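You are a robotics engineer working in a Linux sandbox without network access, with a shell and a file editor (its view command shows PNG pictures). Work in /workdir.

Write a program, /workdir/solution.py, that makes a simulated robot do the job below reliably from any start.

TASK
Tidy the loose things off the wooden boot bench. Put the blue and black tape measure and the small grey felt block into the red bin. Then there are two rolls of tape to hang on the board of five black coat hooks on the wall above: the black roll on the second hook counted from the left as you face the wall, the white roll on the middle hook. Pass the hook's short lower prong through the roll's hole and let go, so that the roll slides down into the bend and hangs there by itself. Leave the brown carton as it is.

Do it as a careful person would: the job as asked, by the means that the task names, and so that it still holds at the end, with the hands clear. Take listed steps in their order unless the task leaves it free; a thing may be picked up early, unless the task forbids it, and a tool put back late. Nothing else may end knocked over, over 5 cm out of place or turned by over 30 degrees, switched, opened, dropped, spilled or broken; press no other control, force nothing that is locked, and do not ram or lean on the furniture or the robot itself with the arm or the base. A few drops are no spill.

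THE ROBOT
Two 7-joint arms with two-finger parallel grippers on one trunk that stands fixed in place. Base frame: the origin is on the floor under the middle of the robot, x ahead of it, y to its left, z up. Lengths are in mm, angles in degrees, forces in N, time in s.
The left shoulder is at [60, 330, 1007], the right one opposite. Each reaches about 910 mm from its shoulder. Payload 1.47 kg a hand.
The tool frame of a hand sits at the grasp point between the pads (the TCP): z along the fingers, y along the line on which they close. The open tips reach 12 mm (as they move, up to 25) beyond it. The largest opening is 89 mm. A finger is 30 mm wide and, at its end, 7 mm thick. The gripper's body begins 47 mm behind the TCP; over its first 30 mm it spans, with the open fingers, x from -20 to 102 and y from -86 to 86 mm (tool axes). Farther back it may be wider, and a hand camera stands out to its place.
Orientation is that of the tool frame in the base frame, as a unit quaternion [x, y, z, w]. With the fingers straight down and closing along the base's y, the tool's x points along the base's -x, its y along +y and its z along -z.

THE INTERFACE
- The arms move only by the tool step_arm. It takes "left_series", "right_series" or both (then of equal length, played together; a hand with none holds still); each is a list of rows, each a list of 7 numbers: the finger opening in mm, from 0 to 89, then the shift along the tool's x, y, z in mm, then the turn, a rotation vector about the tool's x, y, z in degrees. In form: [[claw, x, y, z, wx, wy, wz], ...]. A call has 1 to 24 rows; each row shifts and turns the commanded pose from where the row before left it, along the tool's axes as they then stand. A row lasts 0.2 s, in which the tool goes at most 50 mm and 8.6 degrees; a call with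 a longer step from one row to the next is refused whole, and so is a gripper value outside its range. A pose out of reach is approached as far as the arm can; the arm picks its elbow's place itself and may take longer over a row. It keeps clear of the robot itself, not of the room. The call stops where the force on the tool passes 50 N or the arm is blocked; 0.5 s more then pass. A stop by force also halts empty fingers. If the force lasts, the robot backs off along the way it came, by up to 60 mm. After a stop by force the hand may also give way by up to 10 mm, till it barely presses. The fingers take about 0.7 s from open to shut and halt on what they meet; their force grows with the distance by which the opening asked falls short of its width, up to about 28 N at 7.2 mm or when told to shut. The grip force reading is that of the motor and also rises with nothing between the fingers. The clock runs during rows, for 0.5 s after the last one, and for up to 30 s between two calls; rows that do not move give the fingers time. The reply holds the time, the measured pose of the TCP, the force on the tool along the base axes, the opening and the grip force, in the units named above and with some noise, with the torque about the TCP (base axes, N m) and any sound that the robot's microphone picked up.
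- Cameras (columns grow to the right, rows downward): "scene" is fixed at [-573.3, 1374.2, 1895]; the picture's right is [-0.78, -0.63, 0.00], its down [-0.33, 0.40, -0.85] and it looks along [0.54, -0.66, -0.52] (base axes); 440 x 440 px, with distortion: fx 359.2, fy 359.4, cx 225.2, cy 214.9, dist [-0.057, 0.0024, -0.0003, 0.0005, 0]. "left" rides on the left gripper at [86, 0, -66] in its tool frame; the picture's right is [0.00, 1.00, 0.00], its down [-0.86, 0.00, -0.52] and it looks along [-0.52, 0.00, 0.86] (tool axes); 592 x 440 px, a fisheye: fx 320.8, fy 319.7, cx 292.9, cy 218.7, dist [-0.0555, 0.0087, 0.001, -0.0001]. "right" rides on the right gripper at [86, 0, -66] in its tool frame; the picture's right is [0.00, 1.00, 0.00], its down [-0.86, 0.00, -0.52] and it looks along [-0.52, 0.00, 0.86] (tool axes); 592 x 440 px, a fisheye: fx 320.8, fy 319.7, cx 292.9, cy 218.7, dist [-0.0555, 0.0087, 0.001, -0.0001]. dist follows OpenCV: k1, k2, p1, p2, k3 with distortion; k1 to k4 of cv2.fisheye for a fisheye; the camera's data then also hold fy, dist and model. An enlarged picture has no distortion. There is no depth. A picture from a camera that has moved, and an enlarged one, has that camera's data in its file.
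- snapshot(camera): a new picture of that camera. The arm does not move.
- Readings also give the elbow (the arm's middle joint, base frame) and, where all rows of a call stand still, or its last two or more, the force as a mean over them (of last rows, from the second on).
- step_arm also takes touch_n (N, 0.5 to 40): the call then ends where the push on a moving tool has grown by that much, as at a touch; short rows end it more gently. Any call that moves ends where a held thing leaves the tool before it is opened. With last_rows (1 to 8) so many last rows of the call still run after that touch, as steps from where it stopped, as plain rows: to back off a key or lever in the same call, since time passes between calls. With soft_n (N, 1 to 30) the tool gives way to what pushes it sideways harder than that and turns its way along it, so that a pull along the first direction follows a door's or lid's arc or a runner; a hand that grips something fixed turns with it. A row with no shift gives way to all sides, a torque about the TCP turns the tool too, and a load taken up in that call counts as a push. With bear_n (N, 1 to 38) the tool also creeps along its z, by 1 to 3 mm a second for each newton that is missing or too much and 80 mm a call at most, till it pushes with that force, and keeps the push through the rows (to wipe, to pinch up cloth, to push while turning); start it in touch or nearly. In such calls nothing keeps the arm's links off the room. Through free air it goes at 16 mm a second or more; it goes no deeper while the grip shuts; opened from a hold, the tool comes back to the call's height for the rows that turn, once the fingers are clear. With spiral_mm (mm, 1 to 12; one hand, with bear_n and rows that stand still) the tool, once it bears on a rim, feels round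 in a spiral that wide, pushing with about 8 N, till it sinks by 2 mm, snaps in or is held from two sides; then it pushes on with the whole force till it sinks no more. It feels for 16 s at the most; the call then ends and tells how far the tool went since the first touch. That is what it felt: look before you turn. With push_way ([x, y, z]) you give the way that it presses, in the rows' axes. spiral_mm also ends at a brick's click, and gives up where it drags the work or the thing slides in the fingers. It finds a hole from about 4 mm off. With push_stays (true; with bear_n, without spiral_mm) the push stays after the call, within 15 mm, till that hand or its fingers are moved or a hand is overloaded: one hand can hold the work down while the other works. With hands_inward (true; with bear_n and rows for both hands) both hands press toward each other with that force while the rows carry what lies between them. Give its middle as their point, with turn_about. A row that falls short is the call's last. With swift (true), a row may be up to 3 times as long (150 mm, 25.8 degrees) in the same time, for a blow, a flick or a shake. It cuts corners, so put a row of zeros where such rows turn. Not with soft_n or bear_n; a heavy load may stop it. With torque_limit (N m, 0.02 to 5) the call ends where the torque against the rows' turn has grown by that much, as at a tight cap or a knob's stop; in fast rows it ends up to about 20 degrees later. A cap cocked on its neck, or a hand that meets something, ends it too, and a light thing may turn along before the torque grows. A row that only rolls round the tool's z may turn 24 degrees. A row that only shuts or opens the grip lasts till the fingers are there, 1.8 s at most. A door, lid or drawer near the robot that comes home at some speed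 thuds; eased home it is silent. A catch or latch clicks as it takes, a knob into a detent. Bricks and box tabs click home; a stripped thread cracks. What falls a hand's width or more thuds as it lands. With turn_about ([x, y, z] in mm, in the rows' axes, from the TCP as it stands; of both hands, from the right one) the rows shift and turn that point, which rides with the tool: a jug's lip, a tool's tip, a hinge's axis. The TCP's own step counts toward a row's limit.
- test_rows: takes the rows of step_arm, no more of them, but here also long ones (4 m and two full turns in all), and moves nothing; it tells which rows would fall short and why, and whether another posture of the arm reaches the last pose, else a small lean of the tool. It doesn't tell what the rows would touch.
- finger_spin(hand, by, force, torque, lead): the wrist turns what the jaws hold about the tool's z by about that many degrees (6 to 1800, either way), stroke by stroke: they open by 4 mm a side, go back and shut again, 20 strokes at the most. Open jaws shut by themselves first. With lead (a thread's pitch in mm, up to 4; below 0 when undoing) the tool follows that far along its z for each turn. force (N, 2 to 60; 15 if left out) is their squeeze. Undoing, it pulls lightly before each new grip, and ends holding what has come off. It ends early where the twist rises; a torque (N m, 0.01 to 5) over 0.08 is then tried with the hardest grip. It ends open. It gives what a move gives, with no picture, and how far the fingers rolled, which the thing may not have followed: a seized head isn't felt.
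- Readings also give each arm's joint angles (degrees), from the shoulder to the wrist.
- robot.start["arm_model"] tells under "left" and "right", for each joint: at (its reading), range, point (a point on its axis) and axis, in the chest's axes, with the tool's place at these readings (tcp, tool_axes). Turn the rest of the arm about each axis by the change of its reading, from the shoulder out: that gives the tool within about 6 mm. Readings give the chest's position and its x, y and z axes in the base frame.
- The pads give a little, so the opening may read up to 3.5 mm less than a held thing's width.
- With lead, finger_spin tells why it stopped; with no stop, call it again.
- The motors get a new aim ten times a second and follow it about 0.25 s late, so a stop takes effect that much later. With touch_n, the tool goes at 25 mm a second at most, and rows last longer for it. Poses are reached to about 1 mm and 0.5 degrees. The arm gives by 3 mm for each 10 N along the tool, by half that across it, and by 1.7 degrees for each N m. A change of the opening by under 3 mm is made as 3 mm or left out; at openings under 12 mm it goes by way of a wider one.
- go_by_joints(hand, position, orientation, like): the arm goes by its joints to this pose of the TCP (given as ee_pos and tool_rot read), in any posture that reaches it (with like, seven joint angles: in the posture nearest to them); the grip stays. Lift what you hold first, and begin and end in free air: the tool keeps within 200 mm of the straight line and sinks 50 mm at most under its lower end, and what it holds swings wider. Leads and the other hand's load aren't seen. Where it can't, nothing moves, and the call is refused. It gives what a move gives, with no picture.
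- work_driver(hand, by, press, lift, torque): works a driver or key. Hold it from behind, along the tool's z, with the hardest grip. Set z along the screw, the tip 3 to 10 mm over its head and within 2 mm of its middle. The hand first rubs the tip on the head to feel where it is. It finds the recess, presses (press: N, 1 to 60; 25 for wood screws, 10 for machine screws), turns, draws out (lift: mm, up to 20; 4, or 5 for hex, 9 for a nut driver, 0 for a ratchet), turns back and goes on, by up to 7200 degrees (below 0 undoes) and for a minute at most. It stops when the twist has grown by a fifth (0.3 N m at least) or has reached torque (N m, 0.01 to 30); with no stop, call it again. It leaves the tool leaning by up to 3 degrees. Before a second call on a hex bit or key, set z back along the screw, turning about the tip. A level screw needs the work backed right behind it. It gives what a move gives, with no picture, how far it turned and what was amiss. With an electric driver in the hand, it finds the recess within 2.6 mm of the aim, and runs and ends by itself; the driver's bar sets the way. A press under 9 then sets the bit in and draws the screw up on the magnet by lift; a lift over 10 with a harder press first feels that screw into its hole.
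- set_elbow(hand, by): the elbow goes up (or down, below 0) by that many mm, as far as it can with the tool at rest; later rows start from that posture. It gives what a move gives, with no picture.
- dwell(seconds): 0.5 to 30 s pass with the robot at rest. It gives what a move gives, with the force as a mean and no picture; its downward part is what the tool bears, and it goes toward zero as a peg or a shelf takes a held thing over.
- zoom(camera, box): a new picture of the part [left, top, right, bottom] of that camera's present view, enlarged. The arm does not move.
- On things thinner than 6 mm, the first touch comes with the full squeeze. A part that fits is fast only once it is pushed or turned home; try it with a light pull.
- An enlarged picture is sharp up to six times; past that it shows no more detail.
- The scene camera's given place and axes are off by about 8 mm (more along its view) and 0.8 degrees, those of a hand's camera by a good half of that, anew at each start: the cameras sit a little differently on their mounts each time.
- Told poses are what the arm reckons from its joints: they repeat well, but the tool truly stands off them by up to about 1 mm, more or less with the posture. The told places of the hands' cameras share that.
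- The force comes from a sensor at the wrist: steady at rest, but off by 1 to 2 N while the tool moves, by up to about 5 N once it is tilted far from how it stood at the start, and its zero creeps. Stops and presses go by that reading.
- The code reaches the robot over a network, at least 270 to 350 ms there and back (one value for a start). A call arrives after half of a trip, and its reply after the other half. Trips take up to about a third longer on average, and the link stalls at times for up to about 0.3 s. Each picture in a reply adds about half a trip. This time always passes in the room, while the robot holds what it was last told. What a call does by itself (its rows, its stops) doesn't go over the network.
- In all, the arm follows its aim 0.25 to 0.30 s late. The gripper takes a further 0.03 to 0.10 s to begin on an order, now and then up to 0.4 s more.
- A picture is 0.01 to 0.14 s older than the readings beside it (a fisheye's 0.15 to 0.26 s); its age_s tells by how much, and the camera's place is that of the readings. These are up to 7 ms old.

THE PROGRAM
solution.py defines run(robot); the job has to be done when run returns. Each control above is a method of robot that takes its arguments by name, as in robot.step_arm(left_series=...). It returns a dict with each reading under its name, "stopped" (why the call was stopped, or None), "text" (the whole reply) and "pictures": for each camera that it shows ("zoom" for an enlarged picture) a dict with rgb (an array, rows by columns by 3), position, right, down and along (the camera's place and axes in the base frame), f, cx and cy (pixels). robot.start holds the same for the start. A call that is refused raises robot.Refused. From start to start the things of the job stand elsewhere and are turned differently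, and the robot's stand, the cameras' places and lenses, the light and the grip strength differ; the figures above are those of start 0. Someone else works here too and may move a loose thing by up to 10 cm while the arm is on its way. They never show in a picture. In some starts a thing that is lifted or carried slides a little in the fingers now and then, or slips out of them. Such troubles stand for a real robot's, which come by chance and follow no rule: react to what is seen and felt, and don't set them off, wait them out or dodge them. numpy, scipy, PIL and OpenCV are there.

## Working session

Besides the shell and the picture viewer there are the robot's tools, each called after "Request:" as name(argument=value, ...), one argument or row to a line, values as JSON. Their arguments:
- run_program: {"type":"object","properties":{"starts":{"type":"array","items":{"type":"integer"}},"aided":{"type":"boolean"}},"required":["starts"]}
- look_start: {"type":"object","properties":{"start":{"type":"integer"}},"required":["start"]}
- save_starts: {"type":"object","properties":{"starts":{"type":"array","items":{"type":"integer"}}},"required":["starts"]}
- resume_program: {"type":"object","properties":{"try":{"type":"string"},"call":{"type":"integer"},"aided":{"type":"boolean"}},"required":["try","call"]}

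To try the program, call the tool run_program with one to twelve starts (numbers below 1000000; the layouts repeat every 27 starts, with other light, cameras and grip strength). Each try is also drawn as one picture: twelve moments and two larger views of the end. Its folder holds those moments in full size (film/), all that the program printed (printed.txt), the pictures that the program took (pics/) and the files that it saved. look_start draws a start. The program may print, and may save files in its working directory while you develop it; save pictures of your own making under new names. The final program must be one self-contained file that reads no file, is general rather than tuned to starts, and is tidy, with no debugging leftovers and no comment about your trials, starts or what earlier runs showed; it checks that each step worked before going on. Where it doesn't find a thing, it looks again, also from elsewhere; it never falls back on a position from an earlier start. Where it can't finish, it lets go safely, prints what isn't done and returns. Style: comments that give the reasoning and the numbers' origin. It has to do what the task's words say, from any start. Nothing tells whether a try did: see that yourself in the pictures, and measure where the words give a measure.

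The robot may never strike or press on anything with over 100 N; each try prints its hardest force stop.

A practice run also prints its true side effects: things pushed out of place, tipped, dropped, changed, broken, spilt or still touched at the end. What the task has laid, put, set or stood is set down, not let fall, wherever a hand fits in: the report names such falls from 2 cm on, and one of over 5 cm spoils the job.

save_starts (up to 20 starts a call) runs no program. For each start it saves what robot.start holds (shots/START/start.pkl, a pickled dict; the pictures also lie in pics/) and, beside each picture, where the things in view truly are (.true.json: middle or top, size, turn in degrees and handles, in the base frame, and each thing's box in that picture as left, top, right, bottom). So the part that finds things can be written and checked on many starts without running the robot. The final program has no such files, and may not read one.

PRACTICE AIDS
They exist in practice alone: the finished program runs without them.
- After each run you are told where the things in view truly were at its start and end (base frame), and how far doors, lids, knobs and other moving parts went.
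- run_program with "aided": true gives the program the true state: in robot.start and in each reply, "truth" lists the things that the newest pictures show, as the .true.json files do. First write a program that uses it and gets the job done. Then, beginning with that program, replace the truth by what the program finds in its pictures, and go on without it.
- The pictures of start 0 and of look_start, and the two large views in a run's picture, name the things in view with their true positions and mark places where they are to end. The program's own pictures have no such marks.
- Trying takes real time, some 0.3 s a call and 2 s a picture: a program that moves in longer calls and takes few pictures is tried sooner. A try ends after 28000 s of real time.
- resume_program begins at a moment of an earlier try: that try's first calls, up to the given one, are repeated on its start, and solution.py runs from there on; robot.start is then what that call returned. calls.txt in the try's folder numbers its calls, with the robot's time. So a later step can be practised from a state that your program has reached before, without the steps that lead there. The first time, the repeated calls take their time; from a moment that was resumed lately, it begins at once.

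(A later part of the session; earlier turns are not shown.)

```bash
cd /workdir && cut -c1-230 runs/019_start16/log.txt | head -24; echo; cut -c1-230 runs/019_start22/log.txt | head -90; cat runs/019*/swings.txt | awk '{print $3,$5}' | sort | uniq -c; grep -h "FAILED\|refused" runs/019*/log.txt
```

```text
[0s c0] look#1 wall 648.8 0.1 
[0s c0] look#1 wall 650.0 0.0 
[0s c0] plan tape measure right at [609.7 -92.6 503.5] lean 20 yaw 179 open 54 cost 15 held [11.5 -0.  42.1] tests 0 cpu 2
[10s c5] travel right True [610. -93. 618.] calls 4 [  36.   56.  -12.  106.  -10.    1. -138.] margin 47 links 62@15 hand 3 slack 37 cpu 0.3
[10s c6] look#2 wall 653.1 0.0  red bin:[-0.6 -4.3]/-0 tape measure:[ 3.2 -1. ]/0
[20s c10] feel False off [-0.   0.5 -0.2] F [-0.1 -0.5  0.3]
[24s c12] taken, width 32.0 [  34.   56.  -11.  106.  -11.    1. -139.]
[24s c13] in hand: slid [ 2.4  0.1 -1.3] tilt 1
[24s c13] look#3 wall 652.7 0.0  red bin:[-0.6 -4.3]/-0
[29s c15] in hand: slid [ 2.3  0.7 -1.2] tilt 1
[29s c15] look#4 wall 652.7 0.0  red bin:[ 1.5 -0.2]/-1
[41s c21] feel True off [-0.  -0.9 14.8] F [-0.1 -0.1 -2.5]
[44s c24] look#5 wall 652.7 0.0  red bin:[1.5 0.3]/-1 tape measure:[ 0.8 -1.3]/0
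[44s c24] plan felt block right at [491.2 219.5 491.7] lean 30 yaw 2 open 72 cost 28 held [-3.  -0.  34.8] tests 0 cpu 8
[58s c29] travel right True [491. 220. 607.] calls 5 [ 83.  81. -38.  72.  22.  22.  57.] margin 69 links 212@15 hand 89 slack 37 cpu 0.5
[60s c31] look#6 wall 653.2 -0.1  black roll:[1.8 1.6]/0 white roll:[0.8 2.8]/0 tape measure:[ -7.  575.2]/62 felt block:[0.7 1.4]/0
Setback: no way was found to take the felt block where it belongs.
Setback: no way was found to take the felt block where it belongs.
Setback: no way was found to take the felt block where it belongs.
Setback: no way was found to take the felt block where it belongs.
Setback: no way was found to take the felt block where it belongs.
Setback: no way was found to take the felt block where it belongs.
Setback: no way was found to take the felt block where it belongs.
[72s c36] travel right True [ 327. -330. 1230.] calls 5 [ 101.   47. -148.   98.   27.  121.  140.] margin 67 links 176@14 hand 167 slack 28 cpu 0.3

[0s c0] look#1 wall 747.7 -45.1 
[0s c0] look#1 wall 752.6 -45.1 
[0s c0] plan tape measure right at [ 291.  -351.8  504.1] lean 0 yaw -66 open 54 cost 0 held [ 0.  -0.  44.1] tests 0 cpu 2
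[14s c7] travel right True [ 291. -352.  619.] calls 6 [ -27.   36.    6.  147. -132.    5. -139.] margin 32 links 139@7 hand 72 slack 34 cpu 0.6
[14s c8] look#2 wall 752.6 -45.1  white roll:[0.4 0.5]/0 tape measure:[-1.1 -0.2]/1
[26s c12] feel False off [-0.   0.7  0.1] F [ 0.2  0.3 -0.6]
   STOPPED step_arm stopped in row 7 (right hand): the held thing left the tool; the commanded pose is now the measured one
Setback: the tape measure slipped out of the fingers.
[30s c15] SEARCH tape measure
[36s c19] travel right True [ 341. -398.  720.] calls 4 [  62.   23.  -61.  156. -153.    8. -155.] margin 52 links 242@13 hand 160 slack 20 cpu 0.3
[38s c21] look#3 wall 751.8 -45.1  white roll:[-0.6  0.1]/0 felt block:[-45.5 250.1]/10
[42s c23] travel right True [ 405. -335.  790.] calls 2 [  87.   34.  -80.  142. -151.  -17. -148.] margin 64 links 243@13 hand 159 slack 24 cpu 0.1
[42s c24] look#4 wall 752.5 -45.1  felt block:[-45.5 250.1]/10
[59s c33] travel right True [ 277. -462.  790.] calls 9 [ 116.   29. -105.  174.  132.    4.  -74.] margin 12 links 279@15 hand 159 slack 7 cpu 0.8
[59s c34] look#5 wall 752.2 -45.1 
[63s c36] travel right True [ 346. -393.  860.] calls 2 [ 142.   18. -128.  154.  150.  -24.  -95.] margin 65 links 281@15 hand 160 slack 25 cpu 0.1
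[63s c37] look#6 wall 752.4 -45.1 
[73s c42] travel right True [  55. -683.  860.] calls 5 [  50.   23. -148.  160.   65.   40. -106.] margin 53 links 272@13 hand 159 slack 21 cpu 0.3
[73s c43] look#7 wall 752.3 -45.1 
[83s c48] travel right True [ 636. -104.  860.] calls 5 [ 86.  71. -80.  97.  51.  56.  46.] margin 103 links 280@15 hand 159 slack 47 cpu 0.6
[83s c49] look#8 wall 753.7 -45.1 
[83s c49] plan tape measure right at [ 349.5 -360.6  504.1] lean 0 yaw -180 open 54 cost 0 held [-0.   0.  44.1] tests 0 cpu 10
[92s c53] travel right True [ 350. -361.  619.] calls 3 [ 67.  58. -50. 147. 104.  42. 150.] margin 65 links 203@14 hand 71 slack 25 cpu 0.3
[92s c54] look#9 wall 756.0 -45.1  black roll:[-0.2 -1.4]/0 white roll:[-0.6  0.1]/0 tape measure:[-15.7   7.4]/-1
[92s c54] plan tape measure right at [ 325.3 -364.6  504.1] lean 0 yaw -69 open 54 cost 0 held [-0.   0.  44.1] tests 0 cpu 12
[99s c57] travel right True [ 325. -365.  619.] calls 3 [ 74.  62. -52. 151. 110.  48.  39.] margin 69 links 220@14 hand 71 slack 30 cpu 0.2
[99s c58] look#10 wall 753.0 -45.1  white roll:[-0.6  0.1]/0 tape measure:[-15.7   7.4]/-1
[108s c61] feel False off [-0.4  0.2  0.2] F [ 0.2  0.1 -0.5]
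Setback: the fingers shut to 0 mm on the tape measure.
[114s c66] look#11 wall 752.2 -45.1  white roll:[-0.6  0.1]/0 tape measure:[-19.5  -3.1]/5
[114s c66] plan tape measure right at [ 383.1 -391.4  504. ] lean 10 yaw 115 open 54 cost 6 held [ 5.8 -0.  43.6] tests 0 cpu 14
[123s c70] travel right True [ 383. -391.  619.] calls 4 [ 18.  38. -14. 147.  31.  -0. -95.] margin 92 links 175@14 hand 72 slack 34 cpu 0.4
[123s c71] look#12 wall 752.2 -45.1  white roll:[-0.6  0.1]/0
[123s c71] SEARCH tape measure
[130s c74] travel right True [ 364. -375.  720.] calls 3 [ 84.  43. -54. 153. 142.   6. -58.] margin 76 links 280@15 hand 160 slack 28 cpu 0.3
[131s c76] look#13 wall 752.9 -45.1  white roll:[ 0.3 -0.8]/0 tape measure:[-19.5  -3.1]/5 felt block:[-1.6 -1.4]/0
[139s c80] travel right True [ 383. -391.  619.] calls 3 [  57.   55.  -43.  140.   87.   27. -132.] margin 99 links 176@14 hand 71 slack 41 cpu 0.3
[139s c81] look#14 wall 753.0 -45.1  white roll:[ 0.3 -0.8]/0 tape measure:[-19.5  -3.1]/5 felt block:[-1.6 -1.4]/0
[150s c85] feel True off [ 1.1 -0.7 12.8] F [-0.2 -0.7 -0.3]
Setback: the hand touched something on its way down to the tape measure.
[152s c86] plan tape measure right at [ 378.8 -403.3  504.1] lean 0 yaw 115 open 54 cost 11 held [10.8 -0.  44.1] tests 0 cpu 18
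[153s c88] look#15 wall 752.5 -45.0  white roll:[ 0.3 -0.8]/0 tape measure:[-19.5  -3.1]/5 felt block:[-1.6 -1.4]/0
[153s c88] plan tape measure right at [ 381.8 -394.9  504. ] lean 10 yaw 115 open 54 cost 6 held [-5.8 -0.  43.6] tests 0 cpu 18
[162s c91] feel True off [-1.9 -1.1 12.5] F [-0.7 -0.6  1.2]
Setback: the hand touched something on its way down to the tape measure.
[164s c92] plan tape measure right at [ 378.8 -403.3  504.1] lean 0 yaw 115 open 54 cost 11 held [10.8 -0.  44.1] tests 0 cpu 19
[166s c94] look#16 wall 753.0 -45.0  white roll:[ 0.3 -0.8]/0 tape measure:[-19.5  -3.1]/5 felt block:[-1.6 -1.4]/0
[174s c97] feel True off [-0.9 -0.1 10.2] F [ 0.2 -0.6 -0.5]
Setback: the hand touched something on its way down to the tape measure.
[176s c98] plan tape measure right at [ 386.1 -383.   504.1] lean 0 yaw 115 open 54 cost 11 held [-10.8  -0.   44.1] tests 0 cpu 20
[178s c100] look#17 wall 752.5 -45.0  white roll:[-1.2 -3.1]/0 tape measure:[-19.5  -3.1]/5 felt block:[-1.6 -1.4]/0
[186s c102] feel True off [-0.   0.8 10.2] F [-0.8 -0.2  0.9]
Setback: the hand touched something on its way down to the tape measure.
[188s c103] plan tape measure right at [ 379.4 -401.5  504. ] lean 10 yaw 115 open 54 cost 17 held [16.5 -0.  41.8] tests 0 cpu 21
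[189s c105] look#18 wall 752.6 -45.0  white roll:[-1.2 -3.1]/0 tape measure:[-19.5  -3.1]/5 felt block:[-1.6 -1.4]/0
[189s c105] plan tape measure right at [ 383.7 -389.7  503.5] lean 20 yaw 115 open 54 cost 12 held [11.5 -0.  42.1] tests 0 cpu 22
[198s c107] feel True off [-0.2  0.7 14.8] F [ 1.1 -0.3 -0.5]
Setback: the hand touched something on its way down to the tape measure.
[199s c108] plan felt block right at [ 378.3 -610.3  490.8] lean 20 yaw -179 open 72 cost 12 held [ 7.7  0.  30. ] tests 0 cpu 23
[208s c112] travel right True [ 378. -610.  606.] calls 4 [  -8.   60.  -39.  136.  -44.  -40. -119.] margin 59 links 74@15 hand 15 slack 45 cpu 0.3
[209s c114] look#19 wall 752.3 -45.0  felt block:[-1.1 -0.9]/0
[219s c118] feel False off [-0.5  0.7 -1.1] F [ 0.3 -0.3 -1. ]
   STOPPED step_arm stopped in row 5 (right hand): the held thing left the tool; the commanded pose is now the measured one
Setback: the felt block slipped out of the fingers.
[226s c122] SEARCH felt block
[226s c122] travel right False [ 254. -484.  720.] calls 0 [  -8.   62.  -40.  136.  -44.  -41. -118.] margin 59 links 74@15 hand 15 slack 46 cpu 0.0
[226s c122] travel right False [ 212. -442.  720.] calls 0 [  -8.   62.  -40.  136.  -44.  -41. -118.] margin 59 links 74@15 hand 15 slack 46 cpu 0.0
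[226s c122] travel right False [ 169. -399.  720.] calls 0 [  -8.   62.  -40.  136.  -44.  -41. -118.] margin 59 links 74@15 hand 15 slack 46 cpu 0.0
[226s c122] travel left False [ 254. -484.  720.] calls 0 [  90.  -52.  -33.   97.  -32.  126. -132.] margin 62 links 130@5 hand 405 slack 43 cpu 0.0
[226s c122] travel left False [ 212. -442.  720.] calls 0 [  90.  -52.  -33.   97.  -32.  126. -132.] margin 62 links 130@5 hand 405 slack 43 cpu 0.0
[226s c122] travel left False [ 169. -399.  720.] calls 0 [  90.  -52.  -33.   97.  -32.  126. -132.] margin 62 links 130@5 hand 405 slack 43 cpu 0.0
[233s c126] travel right True [ 318. -421.  790.] calls 4 [ 107.   23. -115.  161. -158.   -5. -162.] margin 29 links 241@13 hand 160 slack 13 cpu 0.2
[234s c128] look#20 wall 752.2 -45.0  felt block:[ 13.1 225.5]/0
Setback: no way was found to take the felt block where it belongs.
Setback: no way was found to take the felt block where it belongs.
Setback: no way was found to take the felt block where it belongs.
Setback: no way was found to take the felt block where it belongs.
Setback: no way was found to take the felt block where it belongs.
Setback: no way was found to take the felt block where it belongs.
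[246s c130] SWING FAILED right [ 100.   47. -128.  135. -156.  -18. -152.] -> [  91.   74. -142.  111. -146.  -32. -151.] now [ -1. -13.  28. 118.  86. -77. -54.] margin -20 links 175@13 hand 44 slack 19 | end margin -20 links 220
[251s c133] travel right True [ 418. -179. 1380.] calls 5 [-59. -38.  87. 101. 100. -72. -73.] margin 49 links 369@15 hand 208 slack 23 cpu 0.4
[251s c134] rack [ 98. 100.  99. 100. 100.] moved [-0.4 -0.1  4.5] err [ 0.9 -1.5 -1.4]
[251s c134] plan black roll right at [ 622.3 -249.1  492. ] lean 45 yaw -30 open 50.0 cost 65 held [-20.2 -43.   25.2] tests 0 cpu 28
[264s c140] travel right True [ 622. -249.  607.] calls 5 [-116.  -86.  129.   89.   21.   40.  100.] margin 82 links 190@14 hand 83 slack 30 cpu 0.5
[264s c141] look#22 wall 753.9 -45.1  black roll:[-0.2 -1.4]/0 white roll:[-1.  -2.3]/0 tape measure:[11.7 12.6]/68
[274s c145] feel False off [-0.4  0.3  1. ] F [ 1.6  0.1 -1.1]
[278s c147] taken, width 24.8 [-115.  -86.  128.   89.   22.   41.   99.]
[286s c149] travel right True [ 561. -213. 1498.] calls 2 [-81. -55.  56.  88. -21.  36.  59.] margin 90 links 246@15 hand 36 slack 61 cpu 0.0
[286s c150] grip#23 held [ -6.  -39.5  11.7] axis 38.2 sup 0.62 roll err [-0.2 -1.3 -0.8] tilt 64.7 64
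[286s c150] rack [73. 69. 99. 96. 36.] moved [-0.6 -0.4 -0.4] err [ 0.5 -2.2 -1.5]
      1 False 179
      1 False 232
      1 False 34
      1 False 40
      1 False 51
      1 False 69
      1 False 80
     17 True 0
     40 True 1
     37 True 2
     23 True 3
     12 True 4
      8 True 5
      4 True 7
      2 True 8
   refused go_by_joints it found no way there; nothing moved
[172s c85] SWING FAILED left [ 45. -12.  -8. 123.  78. -15. -40.] -> [ 33. -51.   7. 132.  89. -42. -80.] now [ 45. -12.  -8. 123.  78. -15. -40.] margin -20 links 174@15 hand 57 slack 49 | end margin -20 links 208@15 hand 60 slack 49
[172s c85] SWING FAILED left [ 45. -12.  -8. 123.  78. -15. -40.] -> [  20.  -89.   22.  141.  101.  -70. -120.] now [ 45. -12.  -8. 123.  78. -15. -40.] margin -8 links 174@15 hand 57 slack 25 | end margin 52 links 370@15 hand 209 slack 25
[181s c88] SWING FAILED left [ 14. -48.  30. 125.  87. -46. -70.] -> [  20.  -89.   22.  141.  101.  -70. -120.] now [-152.  -77.  -24.  155.   98.  109.  -69.] margin -20 links 310@15 hand 170 slack 25 | end margin -20 links 370@15 hand 209 slack 25
[203s c100] SWING FAILED left [  -1.  -92.  -11.  137.  100.  -47. -126.] -> [  -0.  -90.  -37.  135.   85.  -43. -125.] now [-67. -45. -29. 141.  94.  25. -99.] margin -20 links 230@15 hand 90 slack 24 | end margin -20 links 230@15 hand 93 slack 26
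[78s c39] SWING FAILED left [ 58. -64. -17. 128.   9.  46. -96.] -> [ 44. -70.  -9. 144.  30.   7. -78.] now [  28.  -68.   -3.  140.   64.   18. -103.] margin -20 links 278@15 hand 177 slack 37 | end margin -20 links 312@15 hand 177 slack 37
[78s c39] SWING FAILED left [ 58. -64. -17. 128.   9.  46. -96.] -> [ 29. -76.  -2. 160.  51. -33. -60.] now [  28.  -68.   -3.  140.   64.   18. -103.] margin -10 links 278@15 hand 176 slack 21 | end margin 54 links 367@5 hand 209 slack 21
[246s c130] SWING FAILED right [ 100.   47. -128.  135. -156.  -18. -152.] -> [  91.   74. -142.  111. -146.  -32. -151.] now [ -1. -13.  28. 118.  86. -77. -54.] margin -20 links 175@13 hand 44 slack 19 | end margin -20 links 220@15 hand 65 slack 24
```

View /workdir/runs/019_start22/film.png

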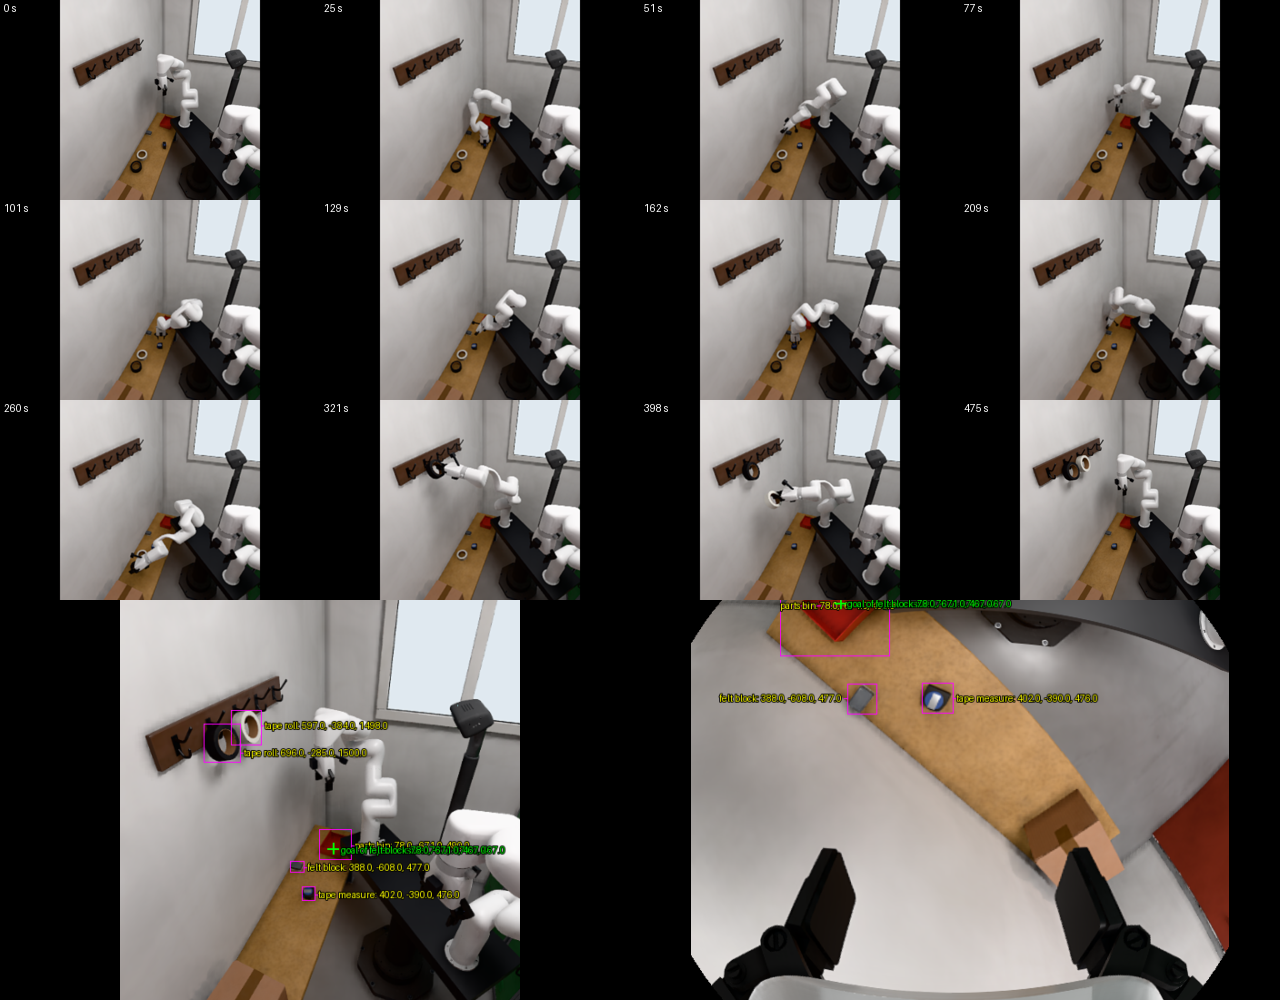

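```bash
cd /workdir && ls && wc -l parts/* && cat parts/a_geometry* parts/b_things*
```

```text
base.py
build.sh
cam.py
cols.py
dev.py
ed.py
fcal.py
final.py
hb.py
kin.py
linkage_old.py
m2.py
mock.py
mont.py
old
parts
pics
runs
shots
show.py
solution.py
start0
t.py
t2.py
t3.py
t4.py
t5.py
t6.py
t7.py
t8.py
tab.py
tc.py
tr.py
tv.py
view
x_meas.py
x_plan.py
  174 parts/a_geometry.py
  111 parts/b_things.py
  275 parts/c_vision.py
  112 parts/d_rack.py
  119 parts/e_chain.py
  167 parts/f_space.py
   98 parts/g_arm.py
  104 parts/h_grasps.py
  424 parts/i_job.py
 1584 total
"""Tidy the boot bench: tape measure and felt block into the red bin, two rolls of tape onto their hooks.

Everything is found in the pictures of the two hand cameras, by fitting outlines of the known shapes.
Grasps and ways are chosen by testing a model of the hand against what has been found.
Lengths are in mm, angles in degrees, forces in N. A pose is a 4 x 4 matrix in the base frame.
"""
import itertools
from dataclasses import dataclass, field

import cv2
import numpy as np
from scipy.ndimage import gaussian_filter1d, map_coordinates
from scipy.spatial.distance import cdist
from scipy.spatial.transform import Rotation


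class Setback(Exception):
    """A step did not work. The message says what was seen or felt."""


class NoWay(Setback):
    """No arm, grasp or path was found for a step."""


# ---------------------------------------------------------------------------------------------- geometry
# Most of these helpers also take stacks of their arguments.

X, Y, Z = np.eye(3)
DOWN = np.diag([1.0, -1.0, -1.0, 1.0])  # a tool with the fingers straight down and the camera toward +x


def dot(a, b):
    return (a * b).sum(-1)


def norm(v):
    return np.linalg.norm(v, axis=-1)


def unit(v):
    return v / (norm(v)[..., None] + 1e-12)


def ramp(value, zero, one):
    """A soft threshold: 0 at `zero`, 1 at `one`."""
    return np.clip((value - zero) / (one - zero), 0, 1)


def turn(axis, degrees):
    """The 3 x 3 rotation about a unit axis."""
    k = np.cross(np.eye(3), axis)
    angle = np.radians(np.asarray(degrees, float))[..., None, None]
    return np.eye(3) + np.sin(angle) * k + (1 - np.cos(angle)) * (k @ k)


def frame(axes, origin):
    pose = np.zeros(np.broadcast_shapes(np.shape(axes)[:-2], np.shape(origin)[:-1]) + (4, 4))
    pose[..., :3, :3], pose[..., :3, 3], pose[..., 3, 3] = axes, origin, 1
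    return pose


def shift(x=0.0, y=0.0, z=0.0):
    return frame(np.eye(3), np.stack(np.broadcast_arrays(x, y, z), -1))


def spin(axis, degrees):
    return frame(turn(axis, degrees), np.zeros(3))


def twist(step):
    """The pose for three shifts and a rotation vector."""
    step = np.asarray(step, float)
    return frame(Rotation.from_rotvec(step[..., 3:], degrees=True).as_matrix(), step[..., :3])


def step_between(start, goal):
    """The shifts and the rotation vector, in the axes of `start`, that lead to `goal`."""
    change = inverse(start) @ goal
    return np.r_[origin(change), Rotation.from_matrix(change[:3, :3]).as_rotvec(degrees=True)]


def angle_between(a, b):
    return np.degrees(np.arccos(np.clip((dot(a[..., :3, :3], b[..., :3, :3]).sum(-1) - 1) / 2, -1, 1)))


def inverse(pose):
    return np.linalg.inv(pose)


def origin(pose):
    return pose[..., :3, 3]


def carry(pose, points):
    """Points of a frame, told in that frame's parent."""
    moved = np.atleast_2d(points) @ np.swapaxes(pose[..., :3, :3], -1, -2) + origin(pose)[..., None, :]
    return moved if np.ndim(points) > 1 else moved[..., 0, :]


def is_near(a, b, mm, degrees):
    return norm(origin(a) - origin(b)) < mm and angle_between(a, b) < degrees


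def glide(path, mm, degrees):
    """Poses at most so far apart that lead straight from each pose of a path to the next. The first is left out."""
    poses = []
    for start, goal in itertools.pairwise(path):
        step = step_between(start, goal)
        count = int(np.ceil(max(norm(step[:3]) / mm, norm(step[3:]) / degrees) - 0.01))
        poses += [start @ twist(step * (k + 1) / count) for k in range(count)]
    return np.array(poses or path[-1:])


def grid(*axes):
    """All combinations of the given values, one flat array for each axis."""
    return [values.ravel() for values in np.meshgrid(*axes, indexing="ij")]


def from_box(over):
    """Signed distance from a box, given by how much a point lies outside it along each axis."""
    return norm(np.maximum(over, 0)) + np.minimum(over.max(-1), 0)


def box(xs, ys, zs):
    return np.array(list(itertools.product(xs, ys, zs)), float)


def circle(radius, z, count=48):
    angle = np.linspace(0, 2 * np.pi, count, endpoint=False)
    return np.c_[radius * np.cos(angle), radius * np.sin(angle), np.full(count, z)]


def wire(corners, spacing):
    """Points along the twelve edges of a six-sided solid whose corners are ordered as in `box`."""
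    edges = [(corners[i], corners[i | bit]) for i in range(8) for bit in (1, 2, 4) if not i & bit]
    return np.unique(np.vstack([np.linspace(a, b, 2 + int(norm(b - a) / spacing)) for a, b in edges]), axis=0)


# ---------------------------------------------------------------------------------------------- the hand
# Sizes in the tool frame. They agree with the robot's description; the rest is measured on the gripper.

WIDE_OPEN = 89.0


def tip_reach(opening):
    """How far the tips stand beyond the TCP: the fingers swing on 50 mm links, furthest out at 20 mm open."""
    return np.sqrt(50 ** 2 - (opening / 2 - 10) ** 2) - 25


def finger_parts(opening):
    """Point sets of the tip, the finger and the two links on either side."""
    pad, tip = opening / 2, tip_reach(opening)
    elbow_y, elbow_z = 54 + 0.36 * opening, -35 - 0.35 * opening
    sections = [((pad, tip - 45), (pad + 15, tip - 45), (elbow_y - 25, elbow_z - 5), (elbow_y, elbow_z)),
                ((elbow_y - 25, elbow_z - 5), (elbow_y, elbow_z), (45, elbow_z - 25), (54, elbow_z - 25))]
    parts = [wire(box((-16, 16), (pad, pad + 7), (tip - 10, tip)), 7),
             wire(box((-16, 16), (pad, pad + 15), (tip - 45, tip - 10)), 9),
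             *(wire(np.array([(x, y, z) for x in (-15, 15) for y, z in section]), 12) for section in sections)]
    return [part * (1, side, 1) for part in parts for side in (-1, 1)]


PALM = wire(box((-25, 25), (-52, 52), (-47, -75)), 14)
HAND_BACK = np.vstack([wire(box((-38, 38), (-52, 52), (-110, -150)), 25),
                       wire(box((-58, -38), (-20, 20), (-83, -120)), 25),    # the small box opposite the camera
                       wire(box((78, 112), (-14, 14), (-61, -98)), 14),      # the camera
                       np.linspace((78, 0, -98), (38, 0, -127), 4),          # its stalk
                       circle(45, -180, 12), circle(55, -230, 12), circle(55, -290, 12)])  # the wrist
# For ways through free air a few balls are enough: their middles and radii.
HAND_BALLS = np.array([(0, 0, -130, 58), (0, 0, -80, 55), (0, 50, -58, 36), (0, -50, -58, 36), (0, 38, -5, 28),
                       (0, -38, -5, 28), (95, 0, -80, 28), (-45, 0, -100, 30)], float)


def hand_points(*openings):
    return np.vstack([PALM, HAND_BACK, *(part for opening in openings for part in finger_parts(opening))])


# ---------------------------------------------------------------------------------------------- the things
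# Only sizes are given here, as measured on the furniture and the things. Every place is found in pictures.

BENCH_TOP, BENCH_DEPTH, BENCH_GAP = 460.0, 360.0, 5.0  # the gap lies between the bench and the wall
BIN_FLOOR = 4.0
ROLL_OUT, ROLL_IN, ROLL_WIDTH = 56.0, 38.0, 40.0
ROLL_CORE = 39.2  # the brown core reaches this radius


@dataclass
class Shape:
    """One way in which a thing can rest. The origin is the middle of its underside."""
    size: tuple
    hull: np.ndarray     # points around the part that has the thing's colour
    corner: float = 0.0  # radius of the footprint's corners
    wall: float = 0.0    # thickness of the walls, where a hand may go in between them

    def corners(self):
        return box((-0.5, 0.5), (-0.5, 0.5), (0, 1)) * self.size

    def points(self):
        return self.hull if self.corner else wire(self.corners(), 12)


@dataclass(eq=False)
class Thing:
    name: str
    colour: str
    shapes: list
    shape: Shape = None
    pose: np.ndarray = None
    seen_from: float = np.inf      # how far off the camera was that gave the pose
    last_place: np.ndarray = None  # where a search for it begins

    def distance(self, points):
        """Signed distance of points from the thing, taken as a prism that goes on downward."""
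        shape, local = self.shape, carry(inverse(self.pose), points)
        aside = from_box(np.abs(local[..., :2]) - np.array(shape.size[:2]) / 2 + shape.corner) - shape.corner
        if shape.wall:
            aside = np.abs(aside + shape.wall / 2) - shape.wall / 2
        return from_box(np.stack([aside, local[..., 2] - shape.size[2]], -1))

    def covers(self, point):
        return (np.abs(carry(inverse(self.pose), point)[..., :2]) < np.array(self.shape.size[:2]) / 2).all(-1)


def tape_measure_shapes():
    """A round case with a flat foot and a blue disc on either side: upright, or on its side after a fall."""
    case = np.vstack([circle(33.5, -14, 24), circle(33.5, 14, 24), box((-35, 35), (-33.5,), (-14, 14)),
                      circle(30, -16, 24), circle(30, 16, 24)])
    return [Shape((72, 32, 67), carry(shift(z=33.5) @ spin(X, 90), case)), Shape((72, 67, 32), case + 16 * Z)]


def block_shapes():
    """A chamfered box: upright, or on a side or an end after a fall."""
    hull = np.vstack([box((-35, 35), (-21, 21), (-13.5, 13.5)), box((-31, 31), (-25, 25), (-13.5, 13.5)),
                      box((-31, 31), (-21, 21), (-17.5, 17.5))])
    return [Shape((70, 50, 35), hull + 17.5 * Z), Shape((70, 35, 50), hull[:, [0, 2, 1]] + 25 * Z),
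            Shape((50, 35, 70), hull[:, [1, 2, 0]] + 35 * Z)]


ROLL = Shape((2 * ROLL_OUT, 2 * ROLL_OUT, ROLL_WIDTH), np.vstack([circle(ROLL_OUT, 0), circle(ROLL_OUT, ROLL_WIDTH)]),
             corner=ROLL_OUT)
BIN = Shape((150, 200, 60), box((-75, 75), (-100, 100), (0, 60)), wall=4.0)
CARTON = Shape((290, 230, 200), box((-145, 145), (-115, 115), (200,)))  # its sides look like the bench

# The rack's frame has the axes of the wall (x toward it, y to the left) and its origin at the tip of the middle
# hook's lower prong. The prongs are round rods; their centre lines are given as (x, z).
HOOK_PITCH, ROD = 140.0, 3.5
PRONGS = ([(38.7, -13.9), (22.2, -22.2), (14.5, -22.4), (3.9, -17.5), (-0.5, 2.4)],
          [(37.5, 27.2), (22.1, 23.5), (12.2, 23.8), (4.2, 29.0), (-23.9, 63.3)])
PLATE = np.array([(40.0, -10.6, -17.3), (41.0, 10.6, 38.0)])   # its lowest and highest corner
BOARD = np.array([(41.0, -345.0, -33.0), (61.0, 345.0, 62.0)])


def hook_pose(rack, number):
    """The frame of a hook, counted from 1 at the left."""
    return rack @ shift(y=(3 - number) * HOOK_PITCH)


STRIPS = np.arange(-1500, 1500, 10.0)  # places along the wall


@dataclass
class Room:
    """What is known so far. The wall's frame lies in the wall at the height of the bench's top."""
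    things: list
    wall: np.ndarray = None
    rack: np.ndarray = None
    benched: np.ndarray = field(default_factory=lambda: STRIPS > np.inf)  # the strips in which the bench was seen

    def bench_ends(self):
        return STRIPS[self.benched][[0, -1]]

    def distance(self, points, ignore=None, bench=None):
        """How far points are from the walls, the bench and the things.

        Work on the bench has to come close to it: with `bench`, it counts only where a point is lower than that.
        """
        x, y, z = np.moveaxis(carry(inverse(self.wall), points), -1, 0)
        # The lockers stand 1255 mm from the wall, and a window sill begins 195 mm past the bench's right end.
        # The hooks and what hangs on them stand out by up to 100 mm, from 950 mm over the bench on.
        distances = [-x, x + 1255, y - self.bench_ends()[0] + 195, from_box(np.stack([-100 - x, 950 - z], -1)),
                     z if bench is None else np.where(z < bench, -1, np.inf)]
        distances += [thing.distance(points) for thing in self.things if thing is not ignore and thing.pose is not None]
        return np.min(distances, 0)

    def clearance(self, points, ignore=None, bench=None):
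        return self.distance(points, ignore, bench).min(-1)
```

```bash
cd /workdir && cat parts/c_vision*
```

```text
# ---------------------------------------------------------------------------------------------- pictures

def sample(image, pixels, outside=0.0):
    return map_coordinates(image, [pixels[..., 1], pixels[..., 0]], order=1, cval=outside)


class View:
    """A picture of a hand camera, with what is needed to measure in it."""

    def __init__(self, picture, mount, cast):
        self.lens = picture
        self.pose = frame(np.c_[picture["right"], picture["down"], picture["along"]], picture["position"]) @ mount
        self.eye, self.from_base = origin(self.pose), inverse(self.pose)
        rgb = cv2.GaussianBlur(picture["rgb"].astype(np.float32), (0, 0), 0.7)
        self.red, self.green, self.blue = np.moveaxis(rgb / cast.astype(np.float32), -1, 0)
        rows, columns = np.indices(self.red.shape)
        self.hidden = np.hypot(columns - picture["cx"], rows - picture["cy"]) > picture["f"]  # the dark corners
        # Ratios of colours don't depend on the light. The offset of 10 keeps the grain of black things out.
        self.warmth = np.log((self.red + 10) / (self.blue + 10))    # 0 for grey, about 0.65 for the bench
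        self.redness = np.log((self.red + 10) / (self.green + 10))  # about 0.25 for the bench, over 1 for the bin
        self.wood = (ramp(self.warmth, 0.3, 0.5) * ramp(self.redness, 0.6, 0.45)
                     * ramp(self.warmth - 2 * self.redness, -0.1, 0.05) * ramp(self.green, 35, 50))
        # The exposure changes from picture to picture, so brightness is told as a share of the bench's.
        lit = self.green[self.wood > 0.9]
        self.level = self.green / (np.median(lit) if len(lit) > 500 else np.median(self.green) / 1.3)

    def project(self, points):
        """Pixels of points in the base frame, by the fisheye model of OpenCV."""
        lens, local = self.lens, carry(self.from_base, points)
        radius = norm(local[..., :2]) + 1e-9
        angle = np.minimum(np.arctan2(radius, local[..., 2]), 1.5)
        scale = angle * np.polyval([*lens["dist"][3::-1], 1], angle ** 2) / radius
        return local[..., :2] * scale[..., None] * (lens["f"], lens["fy"]) + (lens["cx"], lens["cy"])

    def region(self, points, grow=0, convex=True):
        """The mask of the pixels that some points enclose, grown by so many pixels."""
        corners = np.round(self.project(points) * 16).astype(np.int32)
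        mask = cv2.fillPoly(np.zeros(self.red.shape, np.uint8), [cv2.convexHull(corners) if convex else corners], 1,
                            shift=4)
        return cv2.dilate(mask, np.ones((2 * grow + 1,) * 2, np.uint8)) > 0

    def pixels_per_mm(self, point):
        return self.lens["f"] / norm(point - self.eye)

    def paint(self, colour):
        """How surely each pixel has a colour, from 0 to 1."""
        level, plain = self.level, ramp(self.warmth, 0.45, 0.2)
        if colour == "red":
            return ramp(self.redness, 0.55, 0.95)
        if colour == "blue":
            return ramp(self.warmth, -0.25, -0.5)
        if colour == "brown":
            return ramp(self.warmth, 0.58, 0.48) * ramp(self.redness, 0.08, 0.16) * ramp(level, 0.7, 0.85)
        if colour == "white":
            return ramp(self.warmth, 0.55, 0.3) * ramp(level, 0.55, 0.8)  # also in the hand's shadow
        if colour == "grey":
            grey = plain * ramp(level, 0.35, 0.55) * ramp(self.warmth, -0.6, -0.4)
            return cv2.morphologyEx(grey, cv2.MORPH_CLOSE, np.ones((9, 9), np.uint8))  # bridges the block's groove
        # The darker a black surface is, the more it takes on the tint of the bench or the bin.
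        tinted = ramp(level, 0.35, 0.2) * ramp(self.redness + 3 * np.minimum(level, 0.2), 1.2, 1.0)
        if colour == "black":
            return np.maximum(plain * ramp(level, 0.7, 0.5), tinted)
        return np.max([plain * ramp(level, 0.55, 0.42), tinted, self.paint("blue")], 0)  # darker than any shadow


# An outline is an array of triples of points: one on an edge, one a little further along the edge, and one on
# that side of the edge where the image that is searched is brighter.

def stroke(start, end, inward, count):
    start, end = np.array(start, float), np.array(end, float)
    points = start + (np.arange(count)[:, None] + 0.5) / count * (end - start)
    return np.stack([points, points + 0.1 * unit(end - start), points + inward], 1)


def hoop(radius, z, inward):
    """The outline of a circle. The bright side lies at a radius that is larger by `inward`."""
    points = circle(radius, z, 72)
    return np.stack([points, carry(spin(Z, 0.1), points), circle(radius + inward, z, 72)], 1)


def silhouette(hull, eye):
    """The outline of a convex solid as seen from a point, in order round it."""
    middle = hull.mean(0)
    sight = unit(middle - eye)
    across = unit(np.cross(sight, (0.36, 0.48, 0.8)))  # any direction across the line of sight will do
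    flat = (hull - eye) @ np.c_[across, np.cross(sight, across)] / ((hull - eye) @ sight)[:, None]
    order = cv2.convexHull(flat.astype(np.float32), returnPoints=False).ravel()
    order = np.r_[order, order[0]]
    length = np.r_[0, np.cumsum(norm(np.diff(flat[order], axis=0)))]
    places = np.linspace(0, length[-1], 72, endpoint=False)
    points, further = (np.stack([np.interp(at, length, axis) for axis in hull[order].T], 1)
                       for at in (places, places + 1e-4 * length[-1]))
    return np.stack([points, further, points + 0.05 * (middle - points)], 1)


def find_edges(view, image, outline, reach):
    """For each point of an outline in the base frame, the steepest fall of the image within `reach` pixels.

    Returns where it is, the outward normal, and the size of the fall: 0 where the place is hidden.
    """
    pixels, further, inside = np.moveaxis(view.project(outline), 1, 0)
    normal = unit((further - pixels)[:, ::-1] * (1, -1))
    normal *= np.sign(dot(pixels - inside, normal))[:, None]
    offsets = np.arange(-reach - 2, reach + 2.1, 0.5)
    probes = pixels[:, None] + offsets[:, None] * normal[:, None]
    fall = -gaussian_filter1d(sample(image, probes), 1.6, order=1, axis=1, mode="nearest")
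    blocked = sample(view.hidden.view(np.uint8), probes, outside=1)
    fall[cv2.dilate(blocked, np.ones((1, 9), np.uint8)) > 0] = 0
    best = 4 + (fall * (1 - 0.3 * np.abs(offsets) / reach))[:, 4:-4].argmax(1)  # of two edges, take the nearer
    before, peak, after = (fall[np.arange(len(best)), best + k] for k in (-1, 0, 1))
    offset = offsets[best] + 0.5 * np.clip(0.5 * (after - before) / np.maximum(2 * peak - before - after, 1e-6), -1, 1)
    return pixels + offset[:, None] * normal, normal, np.maximum(peak, 0) * 6  # a clean step of 1 gives about 1


def align(view, image, outline_from, start, spread, reaches, noise=0.7):
    """Move a model from the pose `start` till its outline lies on the edges of an image.

    outline_from(eye) gives the outline in the model's frame. `spread` tells how far off each of the three shifts
    and three turns may be, and `noise` how far off an edge may be, in pixels. The edges are sought anew for each
    of `reaches`. Returns the pose and the share of the outline that lies on an edge in the end.
    """
    spread, state = np.asarray(spread, float), np.zeros(6)
    nudges = np.vstack([np.zeros(6), 1e-3 * np.eye(6)])
    for reach in reaches:
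        pose = start @ twist(state * spread)
        outline = outline_from(carry(inverse(pose), view.eye))
        edges, normal, strength = find_edges(view, image, carry(pose, outline), reach)
        for _ in range(3):
            misses = dot(view.project(carry(start @ twist((state + nudges) * spread), outline[:, 0])) - edges, normal)
            miss, slope = misses[0], (misses[1:] - misses[0]) / 1e-3
            weight = ramp(strength, 0.1, 0.5) / (1 + (miss / (0.3 * reach)) ** 2) / noise ** 2  # forgives outliers
            state -= np.linalg.solve((slope * weight) @ slope.T + np.eye(6), (slope * weight) @ miss + state)
    return start @ twist(state * spread), np.mean((strength > 0.25) & (np.abs(miss) < 1.2))


def calibrate(picture, tool, opening, cast):
    """The small error of a hand camera's mount, as a pose in its own axes, from where it sees the open fingers."""
    view, pad = View(picture, np.eye(4), cast), opening / 2
    # The edges of a wide open finger against the background: the pad's end and far side, the tip's end and back.
    edges = np.vstack([stroke((11, pad, 10.58), (-11, pad, 10.58), (0, -1, 1), 10),
                       stroke((-14.23, pad, 6.6), (-14.23, pad, -24.4), (-1, -1, 0), 14),
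                       stroke((15.77, pad + 3, 9.69), (15.77, pad + 5.5, 9.69), (1, 0, 1), 5),
                       stroke((15.77, pad + 6.9, 7.7), (15.77, pad + 6.9, -0.3), (0, 1, 0), 7)])
    outline = carry(view.from_base @ tool, np.vstack([edges, edges * (1, -1, 1)]))
    image = view.green / 80
    # The mount can be off by more than a fingertip is thick, so a coarse search over shifts comes first.
    steps = np.arange(-12, 12.1, 1.5)
    starts = view.pose @ shift(*grid(steps, steps, 1.5 * steps))
    pixels, _, inside = np.moveaxis(view.project(carry(view.pose, outline)), 1, 0)
    moved, toward = view.project(carry(starts, outline[:, 0])), 4 * unit(inside - pixels)
    start = starts[(sample(image, moved + toward) - sample(image, moved - toward)).sum(1).argmax()]
    seen, support = align(view, image, lambda eye: outline, start, (4, 4, 6, 0.3, 0.3, 0.3), (7, 4, 3), noise=0.45)
    return inverse(seen) @ view.pose if support > 0.6 else np.eye(4)


# ---------------------------------------------------------------------------------------------- the bench

def find_wall(views):
    """The wall's frame: it runs along the far side of the strip that holds the most wood."""
    points = np.c_[(*grid(np.arange(-400, 1300, 10.0), np.arange(-1300, 1300, 10.0), [BENCH_TOP]),)]
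    wood = points[np.max([sample(view.wood * ~view.hidden, view.project(points)) for view in views], 0) > 0.5]
    if len(wood) < 1000:  # a fifth of the bench
        return None
    strip = np.r_[-np.ones(4), np.ones(round(BENCH_DEPTH / 10)), -np.ones(4)]
    fits = []
    for yaw in np.arange(-90, 90.1, 1.0):
        votes = np.correlate(np.histogram(wood @ turn(Z, yaw)[:, 0], np.arange(-200, 1600, 10))[0], strip)
        fits.append((votes.max(), yaw, -200 + 10 * (votes.argmax() + 4) + BENCH_DEPTH + BENCH_GAP))
    _, yaw, distance = max(fits)
    rough = spin(Z, yaw) @ shift(distance, 0, BENCH_TOP)
    return max((refit_wall(view, rough, 2.0) for view in views), key=lambda fit: fit[1])[0]


def refit_wall(view, wall, yaw_spread):
    """The wall's frame, fitted to the two long edges of the bench near the camera, and the fit's support."""
    near = carry(inverse(wall), view.eye)
    span, far = 1.2 * near[2], -BENCH_GAP
    outline = np.vstack([stroke((far, -span, 0), (far, span, 0), -X, 80),
                         stroke((far - BENCH_DEPTH, -span, 0), (far - BENCH_DEPTH, span, 0), X, 20)])
    start = wall @ shift(y=near[1])
    reach = 15 * view.pixels_per_mm(origin(start))
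    fit, support = align(view, view.wood, lambda eye: outline, start, (10, 0, 0, 0, 0, yaw_spread),
                         (max(reach, 5), 5, 3), noise=2.0)
    return (fit @ shift(y=-near[1]) if support > 0.2 else wall), support


def thing_outline(shape, eye):
    outline = silhouette(shape.hull, eye)
    if shape is BIN:  # one of its ends is 24 mm lower
        outline[(outline[:, 0, 1] < -99) & (outline[:, 0, 2] > 59) & (np.abs(outline[:, 0, 0]) < 72)] -= 24 * Z
    return np.vstack([outline, hoop(ROLL_CORE, ROLL_WIDTH, 1)]) if shape is ROLL else outline


def match(view, paint, shape, pose):
    """How well a shape in a pose explains the paint, up to 1, and the share of the shape that is in view."""
    rim = carry(pose, thing_outline(shape, carry(inverse(pose), view.eye))[:72, 0])
    inside = view.region(rim, convex=False)
    around = view.region(rim, int(8 * view.pixels_per_mm(origin(pose))) + 1, convex=False) & ~inside
    area = cv2.contourArea(view.project(rim).astype(np.float32))
    in_view = min((inside & ~view.hidden).sum() / max(area, 1), 1)
    if shape is ROLL:  # the sides of a roll take on the colour of the bench, so only its top is judged
        hole = view.region(carry(pose, circle(ROLL_CORE, ROLL_WIDTH)))
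        inside, around = view.region(carry(pose, circle(ROLL_OUT, ROLL_WIDTH))) & ~hole, around | hole
    inside, around = inside & ~view.hidden, around & ~view.hidden
    if inside.sum() < 20 or around.sum() < 20:
        return 0.0, 0.0
    return paint[inside].mean() - paint[around].mean(), in_view


def bench_region(view, room):
    """Note how far along the wall a view shows the bench, and return the mask of its top."""
    xs = np.linspace(-BENCH_GAP - BENCH_DEPTH + 4, -BENCH_GAP - 3, 36)
    pixels = view.project(carry(room.wall, np.c_[(*grid(xs, STRIPS, [0]),)])).reshape(len(xs), len(STRIPS), 2)
    lit_wood = view.wood * (view.warmth > 0.53) * (view.level > 0.72)  # this leaves out the carton
    shown, wood = (sample(image * ~view.hidden, pixels).mean(0) for image in (1.0, lit_wood))
    room.benched |= wood > 0.05 + 0.25 * shown
    if not room.benched.any():
        raise Setback("the bench's top was not found")
    low, high = room.bench_ends()
    corners = [(xs[0], low, 0), (xs[0], high, 0), (xs[-1], high, 0), (xs[-1], low, 0), (xs[0], low, 0)]
    return view.region(carry(room.wall, np.vstack([np.linspace(a, b, 60) for a, b in itertools.pairwise(corners)])),
                       convex=False)


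def likely_places(view, votes, wall, shape):
    """Up to four places on the bench where the votes for a colour gather in a patch of a shape's size."""
    cell, (length, width, height) = 4.0, shape.size
    xs, ys = np.arange(-BENCH_DEPTH - 20, -10, cell), np.arange(-1300, 1300, cell)
    level = height if shape is ROLL else (height + shape.hull[:, 2].mean()) / 2
    plan = sample(votes, view.project(carry(wall, np.c_[(*grid(xs, ys, [level]),)]))).reshape(len(xs), len(ys))
    radius = cell * norm(np.moveaxis(np.indices((67, 67)) - 33, 0, -1))
    if shape is ROLL:
        pattern = 1.0 * ((radius > ROLL_CORE) & (radius < ROLL_OUT)) - 0.3 * (radius < ROLL_IN - 4)
    else:
        pattern = 1.0 * (radius < (length + width) / 4)
    response = cv2.filter2D(plan, -1, pattern / pattern.clip(0).sum(), borderType=cv2.BORDER_CONSTANT)
    for _ in range(4):
        i, j = np.unravel_index(response.argmax(), response.shape)
        if response[i, j] < 0.1:
            return
        yield wall @ shift(xs[i], ys[j])
        response[np.hypot((xs - xs[i])[:, None], ys - ys[j]) < 0.4 * (length + width)] = 0


def locate(view, wall, on_bench, thing, tray):
    """The shape and pose of a thing that rests on the bench or in the bin, and how sure that is; or None."""
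    paint = view.paint(thing.colour).astype(np.float32)
    # The wall and the floor are white, grey or black too, so these colours count only in front of the bench.
    votes = np.where(on_bench | (thing.colour in ("red", "brown")), 1.3 * paint - 0.3, 0.3 * (paint - 1)) * ~view.hidden
    guesses = [] if thing.pose is None else [(thing.shape, thing.pose, 0.03)]
    if guesses and thing is tray:  # from afar, its two ends can't be told apart
        guesses.append((BIN, thing.pose @ spin(Z, 180), 0.02))
    for shape in thing.shapes:
        yaws = [0] if shape is ROLL else range(0, 360 if shape is BIN else 180, 30)
        doubt = 0.0 if shape is thing.shapes[0] else -0.1  # a thing is taken as fallen only if that fits clearly
        guesses += [(shape, place @ spin(Z, yaw), doubt)
                    for place in likely_places(view, votes, wall, shape) for yaw in yaws]
    best, found = 0.5, None
    for shape, pose, bonus in guesses:
        in_tray = thing is not tray and tray.pose is not None and tray.covers(origin(pose))
        if in_tray and unit(view.eye - origin(pose))[2] < 0.8:  # over 37 degrees off plumb, the bin's walls hide it
            continue
        pose = shift(z=BENCH_TOP + BIN_FLOOR * in_tray - origin(pose)[2]) @ pose
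        reach = np.clip(0.25 * shape.size[0] * view.pixels_per_mm(origin(pose)), 4, 40)
        pose, _ = align(view, paint, lambda eye: thing_outline(shape, eye), pose,
                        (20, 20, 0, 0, 0, 0 if shape is ROLL else 20), (reach, 0.6 * reach + 1, 0.3 * reach + 2, 3))
        score, in_view = match(view, paint, shape, pose)
        score += bonus + 0.1 * (in_view - 1)
        if score <= best or in_view < (0.25 if bonus > 0 else 0.5):
            continue
        if thing.colour != "blue and black" or view.paint("blue")[view.region(carry(pose, shape.hull))].sum() > 1:
            best, found = score, (shape, pose, in_view * min(score, 1))
    return found
```

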